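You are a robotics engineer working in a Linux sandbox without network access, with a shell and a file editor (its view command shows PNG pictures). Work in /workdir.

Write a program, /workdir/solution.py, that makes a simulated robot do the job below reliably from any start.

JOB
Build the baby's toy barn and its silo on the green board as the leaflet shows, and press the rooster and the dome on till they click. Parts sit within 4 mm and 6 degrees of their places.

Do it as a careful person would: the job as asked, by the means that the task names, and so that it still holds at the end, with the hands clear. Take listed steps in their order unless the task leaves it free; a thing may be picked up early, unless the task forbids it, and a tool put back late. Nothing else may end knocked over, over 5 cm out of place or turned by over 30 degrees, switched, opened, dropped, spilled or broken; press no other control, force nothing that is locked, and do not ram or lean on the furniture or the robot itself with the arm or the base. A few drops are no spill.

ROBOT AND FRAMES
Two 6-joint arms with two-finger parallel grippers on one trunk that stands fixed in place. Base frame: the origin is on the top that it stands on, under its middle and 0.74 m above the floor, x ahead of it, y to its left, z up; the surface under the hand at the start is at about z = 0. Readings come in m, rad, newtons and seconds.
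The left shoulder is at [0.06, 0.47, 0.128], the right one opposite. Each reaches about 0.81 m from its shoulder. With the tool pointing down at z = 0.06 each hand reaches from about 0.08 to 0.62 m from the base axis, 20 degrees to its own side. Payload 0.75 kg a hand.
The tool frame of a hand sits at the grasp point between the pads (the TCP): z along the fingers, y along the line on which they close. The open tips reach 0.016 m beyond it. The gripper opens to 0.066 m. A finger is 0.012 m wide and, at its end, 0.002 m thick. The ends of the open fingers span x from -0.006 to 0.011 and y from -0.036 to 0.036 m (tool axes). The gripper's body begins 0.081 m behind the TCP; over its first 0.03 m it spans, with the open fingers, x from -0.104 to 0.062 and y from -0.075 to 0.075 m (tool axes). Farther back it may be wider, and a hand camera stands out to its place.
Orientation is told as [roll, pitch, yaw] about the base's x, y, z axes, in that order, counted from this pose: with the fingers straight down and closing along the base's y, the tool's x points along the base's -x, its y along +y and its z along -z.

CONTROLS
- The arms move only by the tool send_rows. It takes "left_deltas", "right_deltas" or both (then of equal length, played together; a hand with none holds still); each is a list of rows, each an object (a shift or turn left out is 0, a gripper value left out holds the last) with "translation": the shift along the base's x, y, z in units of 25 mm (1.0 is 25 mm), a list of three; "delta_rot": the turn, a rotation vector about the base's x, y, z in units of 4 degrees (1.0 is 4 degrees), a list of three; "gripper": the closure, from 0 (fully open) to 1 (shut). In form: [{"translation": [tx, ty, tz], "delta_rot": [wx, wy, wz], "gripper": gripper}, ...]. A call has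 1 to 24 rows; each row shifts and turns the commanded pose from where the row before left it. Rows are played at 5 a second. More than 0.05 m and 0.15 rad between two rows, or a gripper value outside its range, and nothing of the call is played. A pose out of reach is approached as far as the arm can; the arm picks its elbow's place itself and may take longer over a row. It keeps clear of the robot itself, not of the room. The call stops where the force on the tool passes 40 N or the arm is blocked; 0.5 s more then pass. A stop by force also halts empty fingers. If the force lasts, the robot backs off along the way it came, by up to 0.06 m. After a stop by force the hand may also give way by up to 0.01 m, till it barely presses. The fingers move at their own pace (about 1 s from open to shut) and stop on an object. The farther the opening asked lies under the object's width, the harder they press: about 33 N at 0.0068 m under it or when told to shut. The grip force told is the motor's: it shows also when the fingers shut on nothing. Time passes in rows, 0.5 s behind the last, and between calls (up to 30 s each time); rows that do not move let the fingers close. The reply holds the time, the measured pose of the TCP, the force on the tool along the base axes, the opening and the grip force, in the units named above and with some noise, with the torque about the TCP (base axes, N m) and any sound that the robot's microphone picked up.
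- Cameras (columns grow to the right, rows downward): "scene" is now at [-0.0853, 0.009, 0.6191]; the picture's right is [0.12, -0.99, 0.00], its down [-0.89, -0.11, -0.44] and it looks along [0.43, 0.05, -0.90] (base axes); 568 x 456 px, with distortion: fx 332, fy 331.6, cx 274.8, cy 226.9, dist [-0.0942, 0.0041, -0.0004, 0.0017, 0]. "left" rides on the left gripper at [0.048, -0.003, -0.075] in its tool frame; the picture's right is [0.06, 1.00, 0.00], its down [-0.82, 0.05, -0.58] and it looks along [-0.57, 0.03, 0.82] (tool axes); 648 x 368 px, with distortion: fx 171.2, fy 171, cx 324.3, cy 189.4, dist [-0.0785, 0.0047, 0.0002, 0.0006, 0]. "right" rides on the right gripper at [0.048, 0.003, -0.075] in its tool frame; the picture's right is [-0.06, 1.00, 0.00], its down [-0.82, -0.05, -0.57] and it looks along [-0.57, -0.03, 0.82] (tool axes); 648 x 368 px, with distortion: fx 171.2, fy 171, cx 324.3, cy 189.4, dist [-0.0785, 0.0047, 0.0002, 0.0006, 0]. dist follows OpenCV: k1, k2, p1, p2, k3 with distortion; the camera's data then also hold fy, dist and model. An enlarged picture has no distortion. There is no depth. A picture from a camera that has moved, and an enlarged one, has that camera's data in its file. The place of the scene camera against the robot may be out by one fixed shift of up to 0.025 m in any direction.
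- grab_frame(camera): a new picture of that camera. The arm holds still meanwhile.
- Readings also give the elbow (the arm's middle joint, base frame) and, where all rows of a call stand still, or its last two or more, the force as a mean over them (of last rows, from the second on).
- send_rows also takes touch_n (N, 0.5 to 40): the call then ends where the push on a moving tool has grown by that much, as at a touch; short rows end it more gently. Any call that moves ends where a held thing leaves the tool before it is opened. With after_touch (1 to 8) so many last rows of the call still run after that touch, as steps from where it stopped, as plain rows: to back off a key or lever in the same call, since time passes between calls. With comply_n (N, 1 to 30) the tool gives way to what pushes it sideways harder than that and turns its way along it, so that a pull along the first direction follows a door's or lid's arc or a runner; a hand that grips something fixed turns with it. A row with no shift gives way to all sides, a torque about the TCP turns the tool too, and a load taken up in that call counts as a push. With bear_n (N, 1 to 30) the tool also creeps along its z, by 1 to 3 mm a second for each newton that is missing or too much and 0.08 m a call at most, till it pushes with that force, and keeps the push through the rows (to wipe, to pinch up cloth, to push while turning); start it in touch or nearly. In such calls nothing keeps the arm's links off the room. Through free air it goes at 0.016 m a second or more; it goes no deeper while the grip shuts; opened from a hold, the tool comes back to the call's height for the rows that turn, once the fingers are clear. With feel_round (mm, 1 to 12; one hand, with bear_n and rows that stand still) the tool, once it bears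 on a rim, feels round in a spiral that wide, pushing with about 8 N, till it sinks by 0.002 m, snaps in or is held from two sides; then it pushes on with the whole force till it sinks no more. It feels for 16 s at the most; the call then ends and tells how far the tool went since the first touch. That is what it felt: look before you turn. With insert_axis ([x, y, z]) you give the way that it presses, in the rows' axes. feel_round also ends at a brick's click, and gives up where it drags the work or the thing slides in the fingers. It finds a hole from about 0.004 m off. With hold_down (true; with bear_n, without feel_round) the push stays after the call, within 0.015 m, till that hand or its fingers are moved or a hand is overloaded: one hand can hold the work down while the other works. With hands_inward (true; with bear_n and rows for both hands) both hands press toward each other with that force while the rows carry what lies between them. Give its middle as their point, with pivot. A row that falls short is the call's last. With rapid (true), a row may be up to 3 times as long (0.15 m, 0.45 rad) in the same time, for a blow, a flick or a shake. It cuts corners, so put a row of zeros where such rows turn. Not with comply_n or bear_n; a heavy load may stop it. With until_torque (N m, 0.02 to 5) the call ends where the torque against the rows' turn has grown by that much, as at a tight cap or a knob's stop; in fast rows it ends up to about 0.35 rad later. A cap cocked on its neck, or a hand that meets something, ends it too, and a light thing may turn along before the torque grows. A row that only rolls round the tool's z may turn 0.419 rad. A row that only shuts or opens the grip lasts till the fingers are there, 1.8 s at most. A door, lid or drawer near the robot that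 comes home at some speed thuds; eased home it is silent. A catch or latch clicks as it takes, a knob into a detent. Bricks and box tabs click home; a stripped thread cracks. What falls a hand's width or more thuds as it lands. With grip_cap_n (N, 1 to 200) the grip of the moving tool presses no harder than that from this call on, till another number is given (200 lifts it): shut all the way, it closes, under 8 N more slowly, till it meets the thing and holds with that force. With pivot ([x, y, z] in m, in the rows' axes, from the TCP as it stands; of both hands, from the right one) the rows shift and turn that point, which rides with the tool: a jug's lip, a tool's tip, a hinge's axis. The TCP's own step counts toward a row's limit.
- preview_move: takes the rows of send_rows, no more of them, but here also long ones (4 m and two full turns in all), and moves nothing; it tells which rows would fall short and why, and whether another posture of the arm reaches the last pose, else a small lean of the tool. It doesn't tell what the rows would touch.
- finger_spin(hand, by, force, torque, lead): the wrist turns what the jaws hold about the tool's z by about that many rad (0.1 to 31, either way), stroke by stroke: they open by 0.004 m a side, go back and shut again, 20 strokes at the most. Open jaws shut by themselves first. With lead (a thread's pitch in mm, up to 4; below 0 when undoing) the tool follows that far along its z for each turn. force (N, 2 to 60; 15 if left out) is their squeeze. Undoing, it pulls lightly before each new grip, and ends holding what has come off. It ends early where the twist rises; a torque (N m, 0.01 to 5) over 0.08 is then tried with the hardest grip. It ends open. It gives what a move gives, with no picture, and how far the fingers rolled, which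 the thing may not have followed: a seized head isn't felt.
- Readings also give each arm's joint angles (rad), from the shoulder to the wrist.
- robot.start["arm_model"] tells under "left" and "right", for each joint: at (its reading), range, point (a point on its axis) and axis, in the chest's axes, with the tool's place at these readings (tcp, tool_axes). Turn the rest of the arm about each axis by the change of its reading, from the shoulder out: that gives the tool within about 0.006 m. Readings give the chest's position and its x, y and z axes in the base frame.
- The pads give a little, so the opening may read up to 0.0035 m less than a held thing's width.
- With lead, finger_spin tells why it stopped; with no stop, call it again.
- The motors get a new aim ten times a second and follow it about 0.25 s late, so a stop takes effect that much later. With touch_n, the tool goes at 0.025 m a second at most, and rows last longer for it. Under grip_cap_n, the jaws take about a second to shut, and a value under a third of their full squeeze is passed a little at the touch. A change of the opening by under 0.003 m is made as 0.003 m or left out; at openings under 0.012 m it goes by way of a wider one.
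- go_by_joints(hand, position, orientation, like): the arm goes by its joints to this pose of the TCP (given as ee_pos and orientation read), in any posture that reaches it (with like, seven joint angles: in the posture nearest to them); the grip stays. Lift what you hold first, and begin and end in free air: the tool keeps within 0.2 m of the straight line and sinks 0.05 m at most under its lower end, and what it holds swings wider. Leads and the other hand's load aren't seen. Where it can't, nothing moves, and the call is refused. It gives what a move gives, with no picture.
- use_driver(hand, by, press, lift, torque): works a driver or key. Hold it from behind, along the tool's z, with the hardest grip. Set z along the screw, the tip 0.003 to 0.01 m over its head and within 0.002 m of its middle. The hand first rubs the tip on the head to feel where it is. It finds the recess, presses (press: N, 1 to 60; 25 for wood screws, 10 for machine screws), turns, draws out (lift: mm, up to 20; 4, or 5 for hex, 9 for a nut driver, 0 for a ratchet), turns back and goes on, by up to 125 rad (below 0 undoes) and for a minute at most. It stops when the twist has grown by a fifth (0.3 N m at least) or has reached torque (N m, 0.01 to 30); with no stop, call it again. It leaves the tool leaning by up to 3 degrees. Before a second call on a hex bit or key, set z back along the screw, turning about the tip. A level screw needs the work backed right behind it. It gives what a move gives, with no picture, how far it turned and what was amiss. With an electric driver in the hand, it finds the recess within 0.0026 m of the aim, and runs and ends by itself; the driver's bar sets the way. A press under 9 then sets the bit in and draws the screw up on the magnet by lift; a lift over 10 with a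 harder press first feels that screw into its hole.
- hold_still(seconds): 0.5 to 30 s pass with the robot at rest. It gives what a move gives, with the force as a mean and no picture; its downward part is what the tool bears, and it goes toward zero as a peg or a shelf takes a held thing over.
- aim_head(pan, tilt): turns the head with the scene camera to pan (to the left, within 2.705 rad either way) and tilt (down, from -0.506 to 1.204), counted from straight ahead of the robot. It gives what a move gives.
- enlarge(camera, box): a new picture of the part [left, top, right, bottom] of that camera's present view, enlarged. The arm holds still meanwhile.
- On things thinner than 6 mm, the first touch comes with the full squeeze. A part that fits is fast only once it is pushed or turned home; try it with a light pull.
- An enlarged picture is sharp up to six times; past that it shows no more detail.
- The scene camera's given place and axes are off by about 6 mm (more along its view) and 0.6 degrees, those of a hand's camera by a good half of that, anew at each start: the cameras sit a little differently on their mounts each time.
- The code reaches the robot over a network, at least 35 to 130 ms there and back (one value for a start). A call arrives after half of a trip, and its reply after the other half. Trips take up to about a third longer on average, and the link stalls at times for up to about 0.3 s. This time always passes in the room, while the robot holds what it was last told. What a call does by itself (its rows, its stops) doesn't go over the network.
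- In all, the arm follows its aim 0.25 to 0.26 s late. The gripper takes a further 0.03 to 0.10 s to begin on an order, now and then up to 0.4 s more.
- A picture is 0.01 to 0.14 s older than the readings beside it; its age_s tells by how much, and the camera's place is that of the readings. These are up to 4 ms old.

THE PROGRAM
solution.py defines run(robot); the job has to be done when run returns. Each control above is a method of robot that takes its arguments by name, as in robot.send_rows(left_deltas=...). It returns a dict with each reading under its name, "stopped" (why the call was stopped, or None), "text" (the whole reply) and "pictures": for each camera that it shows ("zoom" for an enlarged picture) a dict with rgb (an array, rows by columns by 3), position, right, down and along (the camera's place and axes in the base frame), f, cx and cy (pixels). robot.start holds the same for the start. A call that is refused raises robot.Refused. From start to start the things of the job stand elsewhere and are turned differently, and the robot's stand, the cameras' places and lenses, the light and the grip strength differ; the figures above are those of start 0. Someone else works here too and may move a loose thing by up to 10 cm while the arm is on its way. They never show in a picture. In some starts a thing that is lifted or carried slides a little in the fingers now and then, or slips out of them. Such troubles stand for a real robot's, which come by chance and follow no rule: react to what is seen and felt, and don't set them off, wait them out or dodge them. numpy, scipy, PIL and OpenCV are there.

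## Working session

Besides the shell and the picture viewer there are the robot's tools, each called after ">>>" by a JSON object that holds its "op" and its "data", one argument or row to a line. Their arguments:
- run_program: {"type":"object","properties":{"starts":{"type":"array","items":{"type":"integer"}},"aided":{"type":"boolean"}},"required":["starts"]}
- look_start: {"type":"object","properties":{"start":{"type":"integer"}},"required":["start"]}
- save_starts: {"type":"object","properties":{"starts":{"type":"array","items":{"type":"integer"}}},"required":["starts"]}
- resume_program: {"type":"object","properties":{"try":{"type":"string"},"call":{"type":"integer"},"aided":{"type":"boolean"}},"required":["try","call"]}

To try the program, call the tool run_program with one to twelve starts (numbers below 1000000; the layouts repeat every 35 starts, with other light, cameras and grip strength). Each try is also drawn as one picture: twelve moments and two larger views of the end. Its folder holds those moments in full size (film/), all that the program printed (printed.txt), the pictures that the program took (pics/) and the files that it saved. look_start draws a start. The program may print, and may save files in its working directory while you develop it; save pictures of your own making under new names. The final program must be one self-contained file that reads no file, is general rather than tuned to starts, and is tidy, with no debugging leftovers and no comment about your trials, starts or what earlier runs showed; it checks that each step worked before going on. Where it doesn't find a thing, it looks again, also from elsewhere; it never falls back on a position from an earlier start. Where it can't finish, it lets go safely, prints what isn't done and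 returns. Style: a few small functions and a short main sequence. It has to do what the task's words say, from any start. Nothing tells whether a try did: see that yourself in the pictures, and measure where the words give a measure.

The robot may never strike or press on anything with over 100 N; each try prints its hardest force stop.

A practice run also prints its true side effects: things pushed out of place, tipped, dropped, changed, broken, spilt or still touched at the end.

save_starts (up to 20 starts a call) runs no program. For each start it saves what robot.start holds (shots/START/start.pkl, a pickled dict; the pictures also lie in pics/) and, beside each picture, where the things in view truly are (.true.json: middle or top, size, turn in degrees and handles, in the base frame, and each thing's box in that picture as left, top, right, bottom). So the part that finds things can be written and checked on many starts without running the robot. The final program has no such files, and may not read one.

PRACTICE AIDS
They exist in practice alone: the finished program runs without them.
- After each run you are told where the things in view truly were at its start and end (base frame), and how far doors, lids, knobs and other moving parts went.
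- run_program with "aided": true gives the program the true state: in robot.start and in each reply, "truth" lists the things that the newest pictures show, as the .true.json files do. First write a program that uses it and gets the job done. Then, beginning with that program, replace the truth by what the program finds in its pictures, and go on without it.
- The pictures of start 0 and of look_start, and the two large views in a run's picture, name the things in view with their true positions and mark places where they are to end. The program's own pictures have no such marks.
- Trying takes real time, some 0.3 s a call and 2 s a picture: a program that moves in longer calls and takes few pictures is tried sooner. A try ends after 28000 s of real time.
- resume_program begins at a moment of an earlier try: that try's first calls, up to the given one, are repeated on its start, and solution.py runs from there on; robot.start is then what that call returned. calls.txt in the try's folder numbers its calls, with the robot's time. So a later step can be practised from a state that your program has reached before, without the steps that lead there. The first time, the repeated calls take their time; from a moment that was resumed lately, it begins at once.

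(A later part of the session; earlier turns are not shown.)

>>> {"op": "run_program", "data": {
  "starts": [112,113,114,115,116,117,118,119,120,121,122,123],
  "aided": true
}}

```text
start 112: the program ran to its end; ended at 860 s after 464 calls; force stops 0; side effects: none; picture: runs/037_start112/film.png
truly, at the start (base frame, m): barn board middle [0.344, 0.128, 0.065], turned -93.0 degrees; window wall middle [0.424, 0.366, 0.05], turned -94.0 degrees; end wall middle [0.374, 0.37, 0.05], turned -94.0 degrees; end wall middle [0.324, 0.374, 0.05], turned -94.0 degrees; door wall middle [0.275, 0.378, 0.05], turned -94.0 degrees; corner post middle [0.219, 0.584, 0.055], turned -112.0 degrees; corner post middle [0.271, 0.563, 0.055], turned -112.0 degrees; corner post middle [0.322, 0.542, 0.055], turned -112.0 degrees; corner post middle [0.374, 0.521, 0.055], turned -112.0 degrees; barn roof middle [0.317, -0.159, 0.049], turned -94.0 degrees; silo drum middle [0.297, -0.384, 0.024], turned -17.0 degrees; silo drum middle [0.064, -0.154, 0.024], turned 73.0 degrees; rooster vane middle [0.093, -0.293, 0.006], turned -153.0 degrees; silo dome middle [0.561, -0.304, 0.017], turned -91.0 degrees; slotted stand middle [0.349, 0.372, 0.011], turned -94.0 degrees; post holder middle [0.296, 0.552, 0.01], turned -112.0 degrees
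truly, at the end (base frame, m): barn board middle [0.344, 0.128, 0.065], turned -93.0 degrees; window wall middle [0.428, 0.366, 0.05], turned -94.0 degrees; end wall middle [0.37, 0.371, 0.05], turned -94.0 degrees; end wall middle [0.321, 0.374, 0.05], turned -94.0 degrees; door wall middle [0.275, 0.378, 0.05], turned -94.0 degrees; corner post middle [0.398, 0.235, 0.058], turned 177.0 degrees; corner post middle [0.302, 0.24, 0.058], turned 177.0 degrees; corner post middle [0.391, 0.096, 0.058], turned 177.0 degrees; corner post middle [0.393, 0.323, 0.018], turned 93.0 degrees; barn roof middle [0.317, -0.159, 0.049], turned -94.0 degrees; silo drum middle [0.297, -0.384, 0.024], turned -17.0 degrees; silo drum middle [0.064, -0.154, 0.024], turned 73.0 degrees; rooster vane middle [0.093, -0.293, 0.006], turned -153.0 degrees; silo dome middle [0.561, -0.304, 0.017], turned -91.0 degrees; post holder middle [0.293, 0.552, 0.01], turned -112.0 degrees; slotted stand middle [0.349, 0.372, 0.011], turned -94.0 degrees
Mishap injected: post row 17 of 24 at [0.3941, 0.2959, 0.2438]
Mishap: the left arm was stopped: injected drop
Mishap: neither arm can get at the post
Mishap: neither arm can get at the post
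Mishap: neither arm can get at the post
Mishap: neither arm can get at the post
Mishap: neither arm can get at the post
Mishap: neither arm can get at the post
Mishap: neither arm can get at the post
Mishap: neither arm can get at the post
Mishap: neither arm can get at the post
Mishap: neither arm can get at the post
Mishap: neither arm can get at the post
Mishap: neither arm can get at the post
Stopped: too many mishaps
Not done: post, window wall, end wall, end wall, door wall, roof, rooster, drum, drum, dome

start 113: the program ran to its end; ended at 1534 s after 1082 calls; force stops 0; side effects: none; picture: runs/037_start113/film.png
truly, at the start (base frame, m): barn board middle [0.237, -0.087, 0.065], turned -89.0 degrees; window wall middle [0.412, 0.159, 0.05], turned -100.0 degrees; end wall middle [0.363, 0.167, 0.05], turned -100.0 degrees; end wall middle [0.314, 0.175, 0.05], turned -100.0 degrees; door wall middle [0.264, 0.184, 0.05], turned -100.0 degrees; corner post middle [0.289, 0.328, 0.055], turned -71.0 degrees; corner post middle [0.342, 0.345, 0.055], turned -71.0 degrees; corner post middle [0.395, 0.363, 0.055], turned -71.0 degrees; corner post middle [0.448, 0.381, 0.055], turned -71.0 degrees; barn roof middle [0.539, -0.357, 0.049], turned 72.0 degrees; silo drum middle [0.374, -0.011, 0.024], turned -146.0 degrees; silo drum middle [0.376, -0.153, 0.024], turned -150.0 degrees; rooster vane middle [0.321, -0.332, 0.006], turned 124.0 degrees; silo dome middle [0.024, -0.26, 0.017], turned 54.0 degrees; slotted stand middle [0.338, 0.171, 0.011], turned -100.0 degrees; barn leaflet middle [0.613, 0.011, 0.133], turned -89.0 degrees
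truly, at the end (base frame, m): barn board middle [0.237, -0.087, 0.065], turned -89.0 degrees; window wall middle [0.285, -0.045, 0.064], turned -89.0 degrees; end wall middle [0.237, 0.022, 0.064], turned 0.0 degrees; end wall middle [0.238, -0.117, 0.064], turned 1.0 degrees; door wall middle [0.189, -0.048, 0.064], turned 91.0 degrees; corner post middle [0.286, -0.117, 0.058], turned -90.0 degrees; corner post middle [0.188, 0.021, 0.058], turned 91.0 degrees; corner post middle [0.19, -0.118, 0.058], turned 1.0 degrees; corner post middle [0.337, 0.28, 0.01], turned 101.0 degrees; barn roof middle [0.238, -0.046, 0.149], turned 91.0 degrees; silo drum middle [0.239, -0.187, 0.094], turned -159.0 degrees; silo drum middle [0.239, -0.187, 0.046], turned -156.0 degrees; rooster vane middle [0.238, -0.044, 0.214], turned -89.0 degrees; silo dome middle [0.239, -0.187, 0.135], turned 80.0 degrees; post holder middle [0.365, 0.354, 0.01], turned -71.0 degrees
Mishap injected: post row 7 of 20 at [0.3455, 0.1188, 0.2809]
Mishap: the left arm was stopped: injected drop
Mishap: neither arm can get at the post
Mishap: neither arm can get at the post
Mishap: neither arm can get at the post
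Mishap: neither arm can get at the post
Mishap: the post is not where it was
Mishap: neither arm can get at the post
Mishap: neither arm can get at the post
Mishap: neither arm can get at the post
Mishap: neither arm can get at the post
Mishap injected: rooster row 2 of 18 at [0.3514, -0.1805, 0.1403]
Mishap: the right arm was stopped: injected drop
Mishap: the dome is not home yet
Done: the barn and its silo stand, and the rooster and the dome have clicked.

start 114: the program ran to its end; ended at 1259 s after 882 calls; force stops 0; side effects: none; picture: runs/037_start114/film.png
truly, at the start (base frame, m): barn board middle [0.245, -0.035, 0.065], turned 125.0 degrees; window wall middle [0.413, 0.236, 0.05], turned -85.0 degrees; end wall middle [0.363, 0.232, 0.05], turned -85.0 degrees; end wall middle [0.313, 0.227, 0.05], turned -85.0 degrees; door wall middle [0.263, 0.223, 0.05], turned -85.0 degrees; corner post middle [0.244, 0.372, 0.055], turned -74.0 degrees; corner post middle [0.297, 0.387, 0.055], turned -74.0 degrees; corner post middle [0.351, 0.403, 0.055], turned -74.0 degrees; corner post middle [0.405, 0.419, 0.055], turned -74.0 degrees; barn roof middle [0.375, -0.329, 0.049], turned -89.0 degrees; silo drum middle [0.225, -0.269, 0.024], turned 32.0 degrees; silo drum middle [0.232, -0.401, 0.024], turned 179.0 degrees; rooster vane middle [0.488, -0.129, 0.006], turned -13.0 degrees; silo dome middle [0.411, -0.522, 0.017], turned 46.0 degrees; slotted stand middle [0.338, 0.229, 0.011], turned -85.0 degrees; post holder middle [0.324, 0.395, 0.01], turned -74.0 degrees
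truly, at the end (base frame, m): barn board middle [0.245, -0.035, 0.065], turned 125.0 degrees; window wall middle [0.229, -0.096, 0.064], turned -55.0 degrees; end wall middle [0.308, -0.126, 0.064], turned 35.0 degrees; end wall middle [0.227, -0.011, 0.064], turned -144.0 degrees; door wall middle [0.307, -0.041, 0.064], turned -55.0 degrees; corner post middle [0.188, -0.039, 0.058], turned 125.0 degrees; corner post middle [0.348, -0.098, 0.058], turned 35.0 degrees; corner post middle [0.269, -0.153, 0.058], turned 35.0 degrees; corner post middle [0.266, 0.017, 0.058], turned 35.0 degrees; barn roof middle [0.268, -0.067, 0.149], turned -55.0 degrees; silo drum middle [0.187, 0.047, 0.094], turned 20.0 degrees; silo drum middle [0.187, 0.046, 0.046], turned 179.0 degrees; rooster vane middle [0.269, -0.069, 0.214], turned 125.0 degrees; silo dome middle [0.187, 0.047, 0.135], turned 90.0 degrees; post holder middle [0.319, 0.395, 0.01], turned -74.0 degrees; slotted stand middle [0.337, 0.23, 0.011], turned -85.0 degrees
Mishap injected: post row 14 of 24 at [0.4475, 0.2362, 0.267]
Mishap: the left arm was stopped: injected drop
Mishap injected: rooster row 16 of 24 at [0.268, 0.0374, 0.2925]
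Mishap: the right arm was stopped: injected drop
Done: the barn and its silo stand, and the rooster and the dome have clicked.

start 115: the program ran to its end; ended at 1100 s after 840 calls; force stops 0; side effects: none; picture: runs/037_start115/film.png
truly, at the start (base frame, m): barn board middle [0.269, 0.015, 0.065], turned 163.0 degrees; window wall middle [0.268, 0.256, 0.05], turned -79.0 degrees; end wall middle [0.219, 0.246, 0.05], turned -79.0 degrees; end wall middle [0.17, 0.237, 0.05], turned -79.0 degrees; door wall middle [0.121, 0.227, 0.05], turned -79.0 degrees; corner post middle [0.212, 0.389, 0.055], turned -73.0 degrees; corner post middle [0.265, 0.405, 0.055], turned -73.0 degrees; corner post middle [0.319, 0.421, 0.055], turned -73.0 degrees; corner post middle [0.373, 0.437, 0.055], turned -73.0 degrees; barn roof middle [0.494, -0.299, 0.049], turned 16.0 degrees; silo drum middle [0.176, -0.174, 0.024], turned 165.0 degrees; silo drum middle [0.069, -0.324, 0.024], turned 49.0 degrees; rooster vane middle [0.318, -0.402, 0.006], turned 126.0 degrees; silo dome middle [0.217, -0.324, 0.017], turned -43.0 degrees; slotted stand middle [0.194, 0.241, 0.011], turned -79.0 degrees; barn leaflet middle [0.563, 0.054, 0.133], turned -95.0 degrees
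truly, at the end (base frame, m): barn board middle [0.269, 0.015, 0.065], turned 163.0 degrees; window wall middle [0.294, -0.044, 0.064], turned -17.0 degrees; end wall middle [0.374, -0.019, 0.064], turned -108.0 degrees; end wall middle [0.241, 0.023, 0.064], turned 73.0 degrees; door wall middle [0.322, 0.048, 0.064], turned 163.0 degrees; corner post middle [0.226, -0.023, 0.058], turned -107.0 degrees; corner post middle [0.255, 0.069, 0.058], turned -107.0 degrees; corner post middle [0.388, 0.028, 0.058], turned 73.0 degrees; corner post middle [0.36, -0.064, 0.058], turned 73.0 degrees; barn roof middle [0.307, 0.003, 0.149], turned -17.0 degrees; silo drum middle [0.173, 0.045, 0.046], turned -173.0 degrees; silo drum middle [0.173, 0.044, 0.094], turned 154.0 degrees; rooster vane middle [0.309, 0.002, 0.214], turned 163.0 degrees; silo dome middle [0.173, 0.044, 0.135], turned 22.0 degrees; post holder middle [0.283, 0.412, 0.01], turned -73.0 degrees; slotted stand middle [0.194, 0.241, 0.011], turned -79.0 degrees
Mishap injected: post row 0 of 24 at [0.3909, 0.4142, 0.1787]
Mishap: the left arm was stopped: injected drop
Mishap injected: rooster row 11 of 21 at [0.3338, 0.0124, 0.2689]
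Mishap: the right arm was stopped: injected drop
Done: the barn and its silo stand, and the rooster and the dome have clicked.

start 116: the program ran to its end; ended at 1186 s after 868 calls; force stops 0; side effects: none; picture: runs/037_start116/film.png
truly, at the start (base frame, m): barn board middle [0.277, 0.116, 0.065], turned -40.0 degrees; window wall middle [0.348, 0.369, 0.05], turned -90.0 degrees; end wall middle [0.298, 0.37, 0.05], turned -90.0 degrees; end wall middle [0.248, 0.37, 0.05], turned -90.0 degrees; door wall middle [0.198, 0.371, 0.05], turned -90.0 degrees; corner post middle [0.245, 0.54, 0.055], turned -96.0 degrees; corner post middle [0.301, 0.534, 0.055], turned -96.0 degrees; corner post middle [0.356, 0.528, 0.055], turned -96.0 degrees; corner post middle [0.412, 0.522, 0.055], turned -96.0 degrees; barn roof middle [0.342, -0.184, 0.049], turned -99.0 degrees; silo drum middle [0.108, -0.249, 0.024], turned -166.0 degrees; silo drum middle [0.315, -0.38, 0.024], turned 148.0 degrees; rooster vane middle [0.223, -0.196, 0.006], turned 2.0 degrees; silo dome middle [0.483, -0.291, 0.017], turned -41.0 degrees; slotted stand middle [0.273, 0.37, 0.011], turned -90.0 degrees; post holder middle [0.329, 0.531, 0.01], turned -96.0 degrees
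truly, at the end (base frame, m): barn board middle [0.277, 0.116, 0.065], turned -40.0 degrees; window wall middle [0.277, 0.178, 0.064], turned -40.0 degrees; end wall middle [0.192, 0.186, 0.064], turned -130.0 degrees; end wall middle [0.3, 0.096, 0.064], turned 50.0 degrees; door wall middle [0.215, 0.104, 0.064], turned -40.0 degrees; corner post middle [0.269, 0.059, 0.058], turned 50.0 degrees; corner post middle [0.331, 0.133, 0.058], turned -40.0 degrees; corner post middle [0.161, 0.149, 0.058], turned 50.0 degrees; corner post middle [0.223, 0.223, 0.058], turned 140.0 degrees; barn roof middle [0.247, 0.141, 0.149], turned -40.0 degrees; silo drum middle [0.353, 0.052, 0.046], turned 95.0 degrees; silo drum middle [0.353, 0.052, 0.094], turned 112.0 degrees; rooster vane middle [0.245, 0.142, 0.214], turned -40.0 degrees; silo dome middle [0.353, 0.052, 0.135], turned -83.0 degrees; post holder middle [0.324, 0.531, 0.01], turned -96.0 degrees; slotted stand middle [0.272, 0.37, 0.011], turned -91.0 degrees
Mishap injected: post row 15 of 24 at [0.2729, 0.4527, 0.2637]
Mishap: the left arm was stopped: injected drop
Mishap: the post was not gripped well
Mishap injected: rooster row 16 of 24 at [0.2382, 0.0079, 0.2676]
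Mishap: the right arm was stopped: injected drop
Done: the barn and its silo stand, and the rooster and the dome have clicked.

start 117: the program ran to its end; ended at 883 s after 564 calls; force stops 0; side effects: none; picture: runs/037_start117/film.png
truly, at the start (base frame, m): barn board middle [0.27, -0.123, 0.065], turned -95.0 degrees; window wall middle [0.456, 0.123, 0.05], turned -98.0 degrees; end wall middle [0.407, 0.13, 0.05], turned -98.0 degrees; end wall middle [0.357, 0.137, 0.05], turned -98.0 degrees; door wall middle [0.308, 0.144, 0.05], turned -98.0 degrees; corner post middle [0.25, 0.342, 0.055], turned -112.0 degrees; corner post middle [0.302, 0.321, 0.055], turned -112.0 degrees; corner post middle [0.354, 0.3, 0.055], turned -112.0 degrees; corner post middle [0.406, 0.278, 0.055], turned -112.0 degrees; barn roof middle [0.565, -0.45, 0.049], turned 0.0 degrees; silo drum middle [0.338, -0.378, 0.024], turned -154.0 degrees; silo drum middle [0.443, -0.046, 0.024], turned 64.0 degrees; rooster vane middle [0.404, -0.593, 0.006], turned 150.0 degrees; silo dome middle [0.228, -0.453, 0.017], turned 43.0 degrees; post holder middle [0.328, 0.31, 0.01], turned -112.0 degrees; farm animals box middle [0.725, -0.57, 0.07], turned -97.0 degrees
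truly, at the end (base frame, m): barn board middle [0.27, -0.123, 0.065], turned -95.0 degrees; window wall middle [0.456, 0.123, 0.05], turned -98.0 degrees; end wall middle [0.406, 0.13, 0.05], turned -98.0 degrees; end wall middle [0.353, 0.137, 0.05], turned -98.0 degrees; door wall middle [0.308, 0.144, 0.05], turned -98.0 degrees; corner post middle [0.315, -0.157, 0.058], turned -95.0 degrees; corner post middle [0.231, -0.01, 0.058], turned 86.0 degrees; corner post middle [0.327, -0.017, 0.058], turned -5.0 degrees; corner post middle [0.357, 0.104, 0.102], turned 171.0 degrees; barn roof middle [0.565, -0.45, 0.049], turned 0.0 degrees; silo drum middle [0.338, -0.378, 0.024], turned -154.0 degrees; silo drum middle [0.443, -0.046, 0.024], turned 64.0 degrees; rooster vane middle [0.404, -0.593, 0.006], turned 150.0 degrees; silo dome middle [0.228, -0.453, 0.017], turned 43.0 degrees; post holder middle [0.325, 0.311, 0.01], turned -112.0 degrees
Mishap injected: post row 9 of 22 at [0.3741, 0.083, 0.2278]
Mishap: the left arm was stopped: injected drop
Mishap: neither arm can get at the post
Mishap: neither arm can get at the post
Mishap: neither arm can get at the post
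Mishap: neither arm can get at the post
Mishap: neither arm can get at the post
Mishap: neither arm can get at the post
Mishap: neither arm can get at the post
Mishap: neither arm can get at the post
Mishap: the post is not where it was
Mishap: neither arm can get at the post
Mishap: neither arm can get at the post
Mishap: neither arm can get at the post
Stopped: too many mishaps
Not done: post, window wall, end wall, end wall, door wall, roof, rooster, drum, drum, dome

start 118: the program ran to its end; ended at 815 s after 444 calls; force stops 0; side effects: none; picture: runs/037_start118/film.png
truly, at the start (base frame, m): barn board middle [0.249, 0.102, 0.065], turned 37.0 degrees; window wall middle [0.424, 0.378, 0.05], turned -90.0 degrees; end wall middle [0.374, 0.377, 0.05], turned -90.0 degrees; end wall middle [0.324, 0.377, 0.05], turned -90.0 degrees; door wall middle [0.274, 0.377, 0.05], turned -90.0 degrees; corner post middle [0.196, 0.548, 0.055], turned -86.0 degrees; corner post middle [0.252, 0.552, 0.055], turned -86.0 degrees; corner post middle [0.307, 0.557, 0.055], turned -86.0 degrees; corner post middle [0.363, 0.561, 0.055], turned -86.0 degrees; barn roof middle [0.438, -0.326, 0.049], turned -174.0 degrees; silo drum middle [0.369, -0.19, 0.024], turned 100.0 degrees; silo drum middle [0.157, -0.31, 0.024], turned -42.0 degrees; rooster vane middle [0.283, -0.349, 0.006], turned -54.0 degrees; silo dome middle [0.273, -0.145, 0.017], turned -51.0 degrees; slotted stand middle [0.349, 0.377, 0.011], turned -90.0 degrees; post holder middle [0.28, 0.554, 0.01], turned -86.0 degrees
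truly, at the end (base frame, m): barn board middle [0.249, 0.102, 0.065], turned 37.0 degrees; window wall middle [0.424, 0.378, 0.05], turned -90.0 degrees; end wall middle [0.374, 0.377, 0.05], turned -90.0 degrees; end wall middle [0.324, 0.377, 0.05], turned -90.0 degrees; door wall middle [0.274, 0.377, 0.05], turned -90.0 degrees; corner post middle [0.245, 0.158, 0.058], turned -54.0 degrees; corner post middle [0.189, -0.002, 0.058], turned -53.0 degrees; corner post middle [0.132, 0.074, 0.058], turned -53.0 degrees; corner post middle [0.324, 0.502, 0.01], turned 154.0 degrees; barn roof middle [0.438, -0.326, 0.049], turned -174.0 degrees; silo drum middle [0.369, -0.19, 0.024], turned 100.0 degrees; silo drum middle [0.157, -0.31, 0.024], turned -42.0 degrees; rooster vane middle [0.283, -0.349, 0.006], turned -54.0 degrees; silo dome middle [0.273, -0.145, 0.017], turned -51.0 degrees; post holder middle [0.276, 0.554, 0.01], turned -86.0 degrees; slotted stand middle [0.349, 0.377, 0.011], turned -90.0 degrees
Mishap injected: post row 8 of 24 at [0.3809, 0.4196, 0.2671]
Mishap: the left arm was stopped: injected drop
Mishap: neither arm can get at the post
Mishap: neither arm can get at the post
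Mishap: neither arm can get at the post
Mishap: neither arm can get at the post
Mishap: neither arm can get at the post
Mishap: neither arm can get at the post
Mishap: neither arm can get at the post
Mishap: neither arm can get at the post
Mishap: neither arm can get at the post
Mishap: neither arm can get at the post
Mishap: neither arm can get at the post
Mishap: neither arm can get at the post
Stopped: too many mishaps
Not done: post, window wall, end wall, end wall, door wall, roof, rooster, drum, drum, dome

start 119: the program ran to its end; ended at 1379 s after 912 calls; force stops 0; side effects: none; picture: runs/037_start119/film.png
truly, at the start (base frame, m): barn board middle [0.354, -0.112, 0.065], turned 74.0 degrees; window wall middle [0.338, 0.144, 0.05], turned -87.0 degrees; end wall middle [0.288, 0.141, 0.05], turned -87.0 degrees; end wall middle [0.238, 0.139, 0.05], turned -87.0 degrees; door wall middle [0.188, 0.136, 0.05], turned -87.0 degrees; corner post middle [0.295, 0.306, 0.055], turned -53.0 degrees; corner post middle [0.339, 0.34, 0.055], turned -53.0 degrees; corner post middle [0.384, 0.374, 0.055], turned -53.0 degrees; corner post middle [0.428, 0.408, 0.055], turned -53.0 degrees; barn roof middle [0.414, -0.393, 0.049], turned 97.0 degrees; silo drum middle [0.139, -0.087, 0.024], turned 108.0 degrees; silo drum middle [0.25, -0.534, 0.024], turned 109.0 degrees; rooster vane middle [0.262, -0.45, 0.006], turned -67.0 degrees; silo dome middle [0.394, -0.537, 0.017], turned 99.0 degrees; slotted stand middle [0.263, 0.14, 0.011], turned -87.0 degrees; barn leaflet middle [0.638, -0.037, 0.133], turned -85.0 degrees
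truly, at the end (base frame, m): barn board middle [0.354, -0.112, 0.065], turned 74.0 degrees; window wall middle [0.297, -0.138, 0.064], turned -106.0 degrees; end wall middle [0.323, -0.217, 0.064], turned 164.0 degrees; end wall middle [0.362, -0.083, 0.064], turned 165.0 degrees; door wall middle [0.389, -0.163, 0.064], turned -106.0 degrees; corner post middle [0.408, -0.096, 0.058], turned 74.0 degrees; corner post middle [0.277, -0.205, 0.058], turned 164.0 degrees; corner post middle [0.37, -0.231, 0.058], turned -106.0 degrees; corner post middle [0.316, -0.07, 0.058], turned -106.0 degrees; barn roof middle [0.342, -0.15, 0.149], turned -106.0 degrees; silo drum middle [0.382, -0.017, 0.046], turned 167.0 degrees; silo drum middle [0.382, -0.016, 0.094], turned -99.0 degrees; rooster vane middle [0.341, -0.152, 0.214], turned 74.0 degrees; silo dome middle [0.382, -0.016, 0.135], turned 33.0 degrees; post holder middle [0.36, 0.358, 0.01], turned -53.0 degrees
Mishap injected: post row 6 of 24 at [0.2356, 0.1145, 0.2117]
Mishap: the left arm was stopped: injected drop
Mishap injected: rooster row 11 of 24 at [0.3155, -0.2015, 0.2848]
Mishap: the right arm was stopped: injected drop
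Done: the barn and its silo stand, and the rooster and the dome have clicked.

start 120: the program ran to its end; ended at 1753 s after 1178 calls; force stops 0; side effects: none; picture: runs/037_start120/film.png
truly, at the start (base frame, m): barn board middle [0.247, 0.149, 0.065], turned 154.0 degrees; window wall middle [0.431, 0.385, 0.05], turned -89.0 degrees; end wall middle [0.381, 0.384, 0.05], turned -89.0 degrees; end wall middle [0.331, 0.383, 0.05], turned -89.0 degrees; door wall middle [0.281, 0.382, 0.05], turned -89.0 degrees; corner post middle [0.207, 0.541, 0.055], turned -98.0 degrees; corner post middle [0.262, 0.533, 0.055], turned -98.0 degrees; corner post middle [0.318, 0.525, 0.055], turned -98.0 degrees; corner post middle [0.373, 0.518, 0.055], turned -98.0 degrees; barn roof middle [0.365, -0.192, 0.049], turned -9.0 degrees; silo drum middle [0.147, -0.324, 0.024], turned 166.0 degrees; silo drum middle [0.502, -0.356, 0.024], turned -34.0 degrees; rooster vane middle [0.301, -0.372, 0.006], turned 92.0 degrees; silo dome middle [0.145, -0.059, 0.017], turned 169.0 degrees; slotted stand middle [0.356, 0.384, 0.011], turned -89.0 degrees; barn leaflet middle [0.628, 0.187, 0.133], turned -106.0 degrees
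truly, at the end (base frame, m): barn board middle [0.247, 0.149, 0.065], turned 154.0 degrees; window wall middle [0.262, 0.088, 0.064], turned 154.0 degrees; end wall middle [0.346, 0.1, 0.064], turned -116.0 degrees; end wall middle [0.221, 0.162, 0.064], turned -116.0 degrees; door wall middle [0.304, 0.174, 0.064], turned 154.0 degrees; corner post middle [0.325, 0.058, 0.058], turned 154.0 degrees; corner post middle [0.367, 0.144, 0.058], turned 154.0 degrees; corner post middle [0.2, 0.119, 0.058], turned -116.0 degrees; corner post middle [0.241, 0.205, 0.058], turned 63.0 degrees; barn roof middle [0.282, 0.132, 0.149], turned -26.0 degrees; silo drum middle [0.158, 0.193, 0.094], turned -97.0 degrees; silo drum middle [0.158, 0.193, 0.046], turned 44.0 degrees; rooster vane middle [0.284, 0.131, 0.214], turned 153.0 degrees; silo dome middle [0.158, 0.193, 0.135], turned 28.0 degrees; post holder middle [0.299, 0.558, 0.01], turned -117.0 degrees; slotted stand middle [0.355, 0.384, 0.011], turned -89.0 degrees
Mishap injected: post row 1 of 20 at [0.4027, 0.4529, 0.2161]
Mishap: the left arm was stopped: injected drop
Mishap: the post is not where it was
Mishap: the post is not where it was
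Mishap: the post is not where it was
Mishap: the post is not where it was
Mishap: the post was not gripped well
Mishap: the post is not where it was
Mishap: the post was not gripped well
Mishap: the post is not where it was
Mishap: the post was not gripped well
Mishap: the post was not gripped well
Mishap: the post is not where it was
Mishap injected: rooster row 10 of 16 at [0.2429, 0.0047, 0.2598]
Mishap: the right arm was stopped: injected drop
Done: the barn and its silo stand, and the rooster and the dome have clicked.

start 121: the program ran to its end; ended at 1852 s after 1261 calls; force stops 0; side effects: none; picture: runs/037_start121/film.png
truly, at the start (base frame, m): barn board middle [0.249, -0.08, 0.065], turned 27.0 degrees; window wall middle [0.442, 0.162, 0.05], turned -86.0 degrees; end wall middle [0.392, 0.159, 0.05], turned -86.0 degrees; end wall middle [0.342, 0.155, 0.05], turned -86.0 degrees; door wall middle [0.293, 0.152, 0.05], turned -86.0 degrees; corner post middle [0.247, 0.366, 0.055], turned -99.0 degrees; corner post middle [0.303, 0.358, 0.055], turned -99.0 degrees; corner post middle [0.358, 0.349, 0.055], turned -99.0 degrees; corner post middle [0.413, 0.341, 0.055], turned -99.0 degrees; barn roof middle [0.343, -0.357, 0.049], turned 83.0 degrees; silo drum middle [0.055, -0.312, 0.024], turned -27.0 degrees; silo drum middle [0.204, -0.414, 0.024], turned -23.0 degrees; rooster vane middle [0.219, -0.291, 0.006], turned 103.0 degrees; silo dome middle [0.298, -0.54, 0.017], turned -174.0 degrees; slotted stand middle [0.367, 0.157, 0.011], turned -86.0 degrees; barn leaflet middle [0.625, -0.16, 0.133], turned -91.0 degrees
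truly, at the end (base frame, m): barn board middle [0.249, -0.08, 0.065], turned 27.0 degrees; window wall middle [0.191, -0.055, 0.064], turned -153.0 degrees; end wall middle [0.15, -0.13, 0.064], turned -63.0 degrees; end wall middle [0.276, -0.066, 0.064], turned -63.0 degrees; door wall middle [0.235, -0.141, 0.064], turned -153.0 degrees; corner post middle [0.298, -0.109, 0.058], turned -63.0 degrees; corner post middle [0.254, -0.023, 0.058], turned -63.0 degrees; corner post middle [0.173, -0.173, 0.058], turned -62.0 degrees; corner post middle [0.129, -0.088, 0.058], turned 27.0 degrees; barn roof middle [0.214, -0.098, 0.149], turned -153.0 degrees; silo drum middle [0.055, -0.312, 0.024], turned -27.0 degrees; silo drum middle [0.204, -0.414, 0.024], turned -23.0 degrees; rooster vane middle [0.201, -0.204, 0.016], turned -95.0 degrees; silo dome middle [0.298, -0.54, 0.017], turned -174.0 degrees; post holder middle [0.329, 0.354, 0.01], turned -99.0 degrees
Mishap injected: post row 0 of 24 at [0.3581, 0.2724, 0.2156]
Mishap: the left arm was stopped: injected drop
Mishap injected: rooster row 15 of 24 at [0.2146, -0.1714, 0.3006]
Mishap: the right arm was stopped: injected drop
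Mishap: neither arm can get at the rooster
Mishap: neither arm can get at the rooster
Mishap: not found: rooster
Mishap: not found: rooster
Mishap: not found: rooster
Mishap: not found: rooster
Mishap: not found: rooster
Mishap: not found: rooster
Mishap: not found: rooster
Mishap: not found: rooster
Mishap: not found: rooster
Stopped: too many mishaps
Not done: rooster, drum, drum, dome

start 122: the program ran to its end; ended at 984 s after 700 calls; force stops 0; side effects: none; picture: runs/037_start122/film.png
truly, at the start (base frame, m): barn board middle [0.224, 0.109, 0.065], turned -9.0 degrees; window wall middle [0.404, 0.313, 0.05], turned -95.0 degrees; end wall middle [0.354, 0.317, 0.05], turned -95.0 degrees; end wall middle [0.304, 0.321, 0.05], turned -95.0 degrees; door wall middle [0.254, 0.325, 0.05], turned -95.0 degrees; corner post middle [0.275, 0.475, 0.055], turned -74.0 degrees; corner post middle [0.328, 0.491, 0.055], turned -74.0 degrees; corner post middle [0.382, 0.506, 0.055], turned -74.0 degrees; corner post middle [0.436, 0.522, 0.055], turned -74.0 degrees; barn roof middle [0.446, -0.336, 0.049], turned 140.0 degrees; silo drum middle [0.38, -0.081, 0.024], turned 94.0 degrees; silo drum middle [0.138, -0.181, 0.024], turned -116.0 degrees; rooster vane middle [0.268, -0.331, 0.006], turned 102.0 degrees; silo dome middle [0.128, -0.31, 0.017], turned -69.0 degrees; slotted stand middle [0.329, 0.319, 0.011], turned -95.0 degrees; barn leaflet middle [0.646, 0.181, 0.133], turned -86.0 degrees
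truly, at the end (base frame, m): barn board middle [0.224, 0.109, 0.065], turned -9.0 degrees; window wall middle [0.408, 0.313, 0.05], turned -95.0 degrees; end wall middle [0.35, 0.317, 0.05], turned -95.0 degrees; end wall middle [0.304, 0.321, 0.05], turned -95.0 degrees; door wall middle [0.254, 0.325, 0.05], turned -95.0 degrees; corner post middle [0.262, 0.151, 0.058], turned -99.0 degrees; corner post middle [0.108, 0.08, 0.058], turned 81.0 degrees; corner post middle [0.124, 0.174, 0.058], turned 81.0 degrees; corner post middle [0.368, 0.321, 0.066], turned -94.0 degrees; barn roof middle [0.446, -0.336, 0.049], turned 140.0 degrees; silo drum middle [0.38, -0.081, 0.024], turned 94.0 degrees; silo drum middle [0.138, -0.181, 0.024], turned -116.0 degrees; rooster vane middle [0.268, -0.331, 0.006], turned 102.0 degrees; silo dome middle [0.128, -0.31, 0.017], turned -69.0 degrees; post holder middle [0.349, 0.497, 0.01], turned -74.0 degrees; slotted stand middle [0.329, 0.319, 0.011], turned -95.0 degrees
Mishap injected: post row 11 of 24 at [0.2596, 0.2494, 0.2836]
Mishap: the left arm was stopped: injected drop
Mishap: neither arm can get at the post
Mishap: neither arm can get at the post
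Mishap: neither arm can get at the post
Mishap: neither arm can get at the post
Mishap: neither arm can get at the post
Mishap: neither arm can get at the post
Mishap: neither arm can get at the post
Mishap: neither arm can get at the post
Mishap: neither arm can get at the post
Mishap: neither arm can get at the post
Mishap: neither arm can get at the post
Mishap: neither arm can get at the post
Stopped: too many mishaps
Not done: post, window wall, end wall, end wall, door wall, roof, rooster, drum, drum, dome

start 123: the program ran to its end; ended at 1201 s after 870 calls; force stops 0; side effects: none; picture: runs/037_start123/film.png
truly, at the start (base frame, m): barn board middle [0.252, 0.004, 0.065], turned 99.0 degrees; window wall middle [0.424, 0.255, 0.05], turned -101.0 degrees; end wall middle [0.375, 0.264, 0.05], turned -101.0 degrees; end wall middle [0.326, 0.274, 0.05], turned -101.0 degrees; door wall middle [0.277, 0.283, 0.05], turned -101.0 degrees; corner post middle [0.333, 0.447, 0.055], turned -94.0 degrees; corner post middle [0.389, 0.443, 0.055], turned -94.0 degrees; corner post middle [0.445, 0.439, 0.055], turned -94.0 degrees; corner post middle [0.501, 0.436, 0.055], turned -94.0 degrees; barn roof middle [0.372, -0.282, 0.049], turned -91.0 degrees; silo drum middle [0.523, -0.408, 0.024], turned 87.0 degrees; silo drum middle [0.461, -0.085, 0.024], turned 73.0 degrees; rooster vane middle [0.223, -0.387, 0.006], turned -125.0 degrees; silo dome middle [0.406, -0.511, 0.017], turned -76.0 degrees; slotted stand middle [0.35, 0.269, 0.011], turned -101.0 degrees; barn leaflet middle [0.64, 0.102, 0.133], turned -89.0 degrees
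truly, at the end (base frame, m): barn board middle [0.252, 0.004, 0.065], turned 99.0 degrees; window wall middle [0.211, -0.043, 0.064], turned -81.0 degrees; end wall middle [0.268, -0.105, 0.064], turned 9.0 degrees; end wall middle [0.247, 0.033, 0.064], turned 8.0 degrees; door wall middle [0.306, -0.029, 0.064], turned 99.0 degrees; corner post middle [0.295, 0.041, 0.058], turned 9.0 degrees; corner post middle [0.221, -0.112, 0.058], turned -171.0 degrees; corner post middle [0.316, -0.098, 0.058], turned -171.0 degrees; corner post middle [0.2, 0.027, 0.058], turned -171.0 degrees; barn roof middle [0.258, -0.036, 0.149], turned -82.0 degrees; silo drum middle [0.237, 0.102, 0.094], turned 43.0 degrees; silo drum middle [0.237, 0.102, 0.046], turned 50.0 degrees; rooster vane middle [0.258, -0.038, 0.214], turned 98.0 degrees; silo dome middle [0.237, 0.103, 0.135], turned 63.0 degrees; post holder middle [0.416, 0.441, 0.01], turned -94.0 degrees; slotted stand middle [0.349, 0.27, 0.011], turned -101.0 degrees
Mishap injected: post row 2 of 24 at [0.3357, 0.3896, 0.2788]
Mishap: the left arm was stopped: injected drop
Mishap injected: rooster row 3 of 19 at [0.3107, -0.232, 0.185]
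Mishap: the right arm was stopped: injected drop
Done: the barn and its silo stand, and the rooster and the dome have clicked.
```

```bash
cd /workdir; grep -nE '====|Mishap|STOP|PLACED|LEG|^S[0-9]' runs/037_start113/log.txt | cut -c1-220 | sed -n 1,140p
```

```text
1:S001 c11 board True [227.2 -87.7  20.4] yaw -89.3 up 1.00 pics 1 None
22:S010 c45 stand True [329.5 171.1  -0.8] yaw -99.7 up 1.00 pics 1 None
23:S011 c46 holder True [360.7 354.8  -1.1] yaw -71.6 up 1.00 pics 1 None
24:S012 c47 roof True [ 533.9 -360.7   -3.3] yaw 71.7 up 1.00 pics 1 None
25:S013 c48 drum True [364.3 -10.8  -0.4] yaw 3.7 up 1.00 pics 1 None
26:S014 c49 drum True [ 366.  -153.9   -0.5] yaw 0.6 up 1.00 pics 1 None
27:S015 c50 dome True [  13.7 -260.8   -0.8] yaw -1.1 up 1.00 pics 1 None
28:S016 c51 rooster True [ 289.1 -345.1    9.5] yaw 123.5 up -0.17 pics 1 None
29:==== STEP 1 post call 53 t74
30:LEG post left cost 0.0 spot False axis [ 0.  0. -1.] [ 0.   2.5 86. ]
37:Mishap injected: post row 7 of 20 at [0.3455, 0.1188, 0.2809]
38:Mishap: the left arm was stopped: injected drop
39:==== RECOVER call 66 t94
41:S020 c86 post True [-18.7 -37.2   0.5] yaw 100.3 up 1.00 pics 6 None
42:S021 c87 door wall True [253.4 172.2   6.8] yaw -99.7 up 0.99 pics 1 None
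43:==== STEP 1 post call 89 t115
44:LEG post left cost 0.0 spot False axis [ 0.  0. -1.] [ 0.   2.5 86. ]
67:PLACED post [-0.4 -0.2  0.1  0.  -0.1  0.3]
68:==== STEP 2 post call 130 t173
69:LEG post left cost 0.0 spot False axis [ 0.  0. -1.] [ 0.   2.5 86. ]
97:PLACED post [-0.3  0.  -0.   0.1 -0.2  0.2]
98:==== STEP 3 post call 180 t247
99:LEG post left cost 0.7 spot False axis [ 0.6  0.  -0.8] [-0.3  0.  86.7]
123:PLACED post [ 0.   0.1 -0.3 -0.   0.  -0.1]
124:==== STEP 4 post call 224 t312
125:LEG post left cost inf spot False axis [1.  0.  0.1] [-4.2  0.  84.1]
126:Mishap: neither arm can get at the post
127:==== RECOVER call 224 t312
130:S050 c239 post True [-15.6 -38.8   2.2] yaw 100.8 up 1.00 pics 1 None
131:==== STEP 4 post call 241 t346
132:LEG post left cost inf spot False axis [1.  0.  0.1] [-4.2  0.  84.1]
133:Mishap: neither arm can get at the post
134:==== RECOVER call 241 t346
135:S051 c259 post False [ 3.2 43.   1.4] yaw 44.6 up 0.99 pics 6 None
136:S052 c262 post True [  1.1 -36.3  -6.2] yaw 2.1 up 0.99 pics 1 None
155:==== STEP 4 post call 291 t426
156:LEG post left cost inf spot False axis [1.  0.  0.1] [-4.2  0.  84.1]
157:Mishap: neither arm can get at the post
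158:==== RECOVER call 291 t426
159:S061 c309 post False [-5.2 43.1 -2.9] yaw 44.7 up 1.00 pics 6 None
160:S062 c312 post True [  0.9 -36.3  -5.9] yaw 2.3 up 0.99 pics 1 None
161:==== STEP 4 post call 314 t455
162:LEG post left cost inf spot False axis [1.  0.  0.1] [-4.2  0.  84.1]
163:Mishap: neither arm can get at the post
164:==== RECOVER call 314 t455
165:S063 c328 post True [272.9  22.3   9.9] yaw -88.9 up 1.00 pics 2 None
166:==== STEP 4 post call 331 t478
167:LEG post right cost 19.1 spot False axis [ 0.   0.2 -1. ] [-0.  -3.3 85.4]
170:Mishap: the post is not where it was
171:==== RECOVER call 335 t486
173:==== STEP 4 post call 349 t502
174:LEG post left cost inf spot False axis [1.  0.  0.1] [-4.2  0.  84.1]
175:Mishap: neither arm can get at the post
176:==== RECOVER call 349 t502
177:S065 c362 post True [272.3  22.4  11.8] yaw -89.3 up 1.00 pics 1 None
196:==== STEP 4 post call 391 t578
197:LEG post left cost inf spot False axis [1.  0.  0.1] [-4.2  0.  84.1]
198:Mishap: neither arm can get at the post
199:==== RECOVER call 391 t578
200:S074 c409 post False [-13.3 -40.6   2.2] yaw -1.9 up 1.00 pics 6 None
201:S075 c417 post False [  19.6 -498.8   -0. ] yaw 70.0 up 1.00 pics 6 None
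202:S076 c420 post True [274.4  18.1   7.4] yaw -89.1 up 1.00 pics 1 None
203:==== STEP 4 post call 422 t615
204:LEG post left cost inf spot False axis [1.  0.  0.1] [-4.2  0.  84.1]
205:Mishap: neither arm can get at the post
206:==== RECOVER call 422 t615
207:S077 c435 post True [272.8  22.6  10.7] yaw -88.6 up 1.00 pics 1 None
208:==== STEP 4 post call 438 t640
209:LEG post left cost inf spot False axis [1.  0.  0.1] [-4.2  0.  84.1]
210:Mishap: neither arm can get at the post
211:==== RECOVER call 438 t640
212:S078 c451 post True [273.6  22.7  10.8] yaw -88.6 up 1.00 pics 1 None
213:==== STEP 4 post call 453 t664
214:LEG post left cost 21.9 spot True axis [ 0.   0.6 -0.8] [-0.  -4.4 83.8]
223:LEG post right cost 0.0 spot False axis [ 0.  0. -1.] [-0.  -2.5 86. ]
243:PLACED post [ 0.1 -0.   0.  -0.  -0.  -0.1]
244:==== STEP 5 window wall call 510 t753
245:LEG window wall left cost 1.8 spot False axis [ 0.4 -0.  -0.9] [-3.5  0.  71.7]
276:PLACED window wall [ 1.1  0.4  0.2  0.3  0.1 -0.1]
277:==== STEP 6 end wall call 578 t840
278:LEG end wall left cost 0.8 spot False axis [ 0.  0. -1.] [-2.5  0.  73. ]
313:PLACED end wall [-0.1 -1.1 -0.   0.3  0.5  0.2]
314:==== STEP 7 end wall call 642 t923
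315:LEG end wall left cost 11.2 spot False axis [ 0.9 -0.  -0.5] [-42.9   0.   67.8]
359:PLACED end wall [-0.4  0.4 -0.  -0.  -0.  -0.2]
360:==== STEP 8 door wall call 724 t1038
361:LEG door wall left cost 0.3 spot False axis [-0.2  0.  -1. ] [-1.8  0.  73.5]
392:PLACED door wall [-1.1 -0.4  0.  -0.3 -0.  -0.1]
393:==== STEP 9 roof call 791 t1130
394:LEG roof right cost 0.1 spot False axis [ 0.2 -0.  -1. ] [-4.1  0.  82.3]
416:PLACED roof [ 2.  -1.1  1.3 -0.3 -0.2 -0.1]
417:==== STEP 10 rooster call 833 t1189
418:LEG rooster right cost 7.7 spot False axis [ 0.  -1.  -0.1] [-0.  10.7  9.6]
426:Mishap injected: rooster row 2 of 18 at [0.3514, -0.1805, 0.1403]
427:Mishap: the right arm was stopped: injected drop
428:==== RECOVER call 847 t1216
430:S156 c858 rooster True [ 327.3 -313.1    9.8] yaw 135.1 up -0.16 pics 1 None
431:==== STEP 10 rooster call 860 t1229
432:LEG rooster right cost 8.1 spot False axis [-0.  -1.   0.2] [ 0.  10.4  1.6]
463:PLACED rooster [-0.  -0.1  0.6  0.4 -0.3 -0.4]
464:==== STEP 11 drum call 914 t1297
465:LEG drum right cost 0.7 spot False axis [-0.5  0.4 -0.8] [ 1.6 -1.3 41.1]
491:PLACED drum [ 0.1 -0.2  0.1 -0.1 -0.1 -0. ]
492:==== STEP 12 drum call 962 t1360
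493:LEG drum right cost 0.5 spot False axis [-0.2  0.4 -0.9] [ 2.6 -4.4 39.4]
515:PLACED drum [ 0.1  0.3  0.1 -0.2 -0.1  0.3]
516:==== STEP 13 dome call 1004 t1419
517:LEG dome right cost 3.1 spot False axis [ 0.  0. -1.] [-1.3 -2.2 20. ]
544:PLACED dome [ 0.  -0.1  1.6 -0.1 -0.2  0.1]
545:Mishap: the dome is not home yet
546:==== RECOVER call 1051 t1490
549:==== STEP 13 dome call 1059 t1505
561:PLACED dome [ -0.4  -0.5   1.3   0.2  -0.7 120.1]
562:==== RECOVER call 1075 t1525
```

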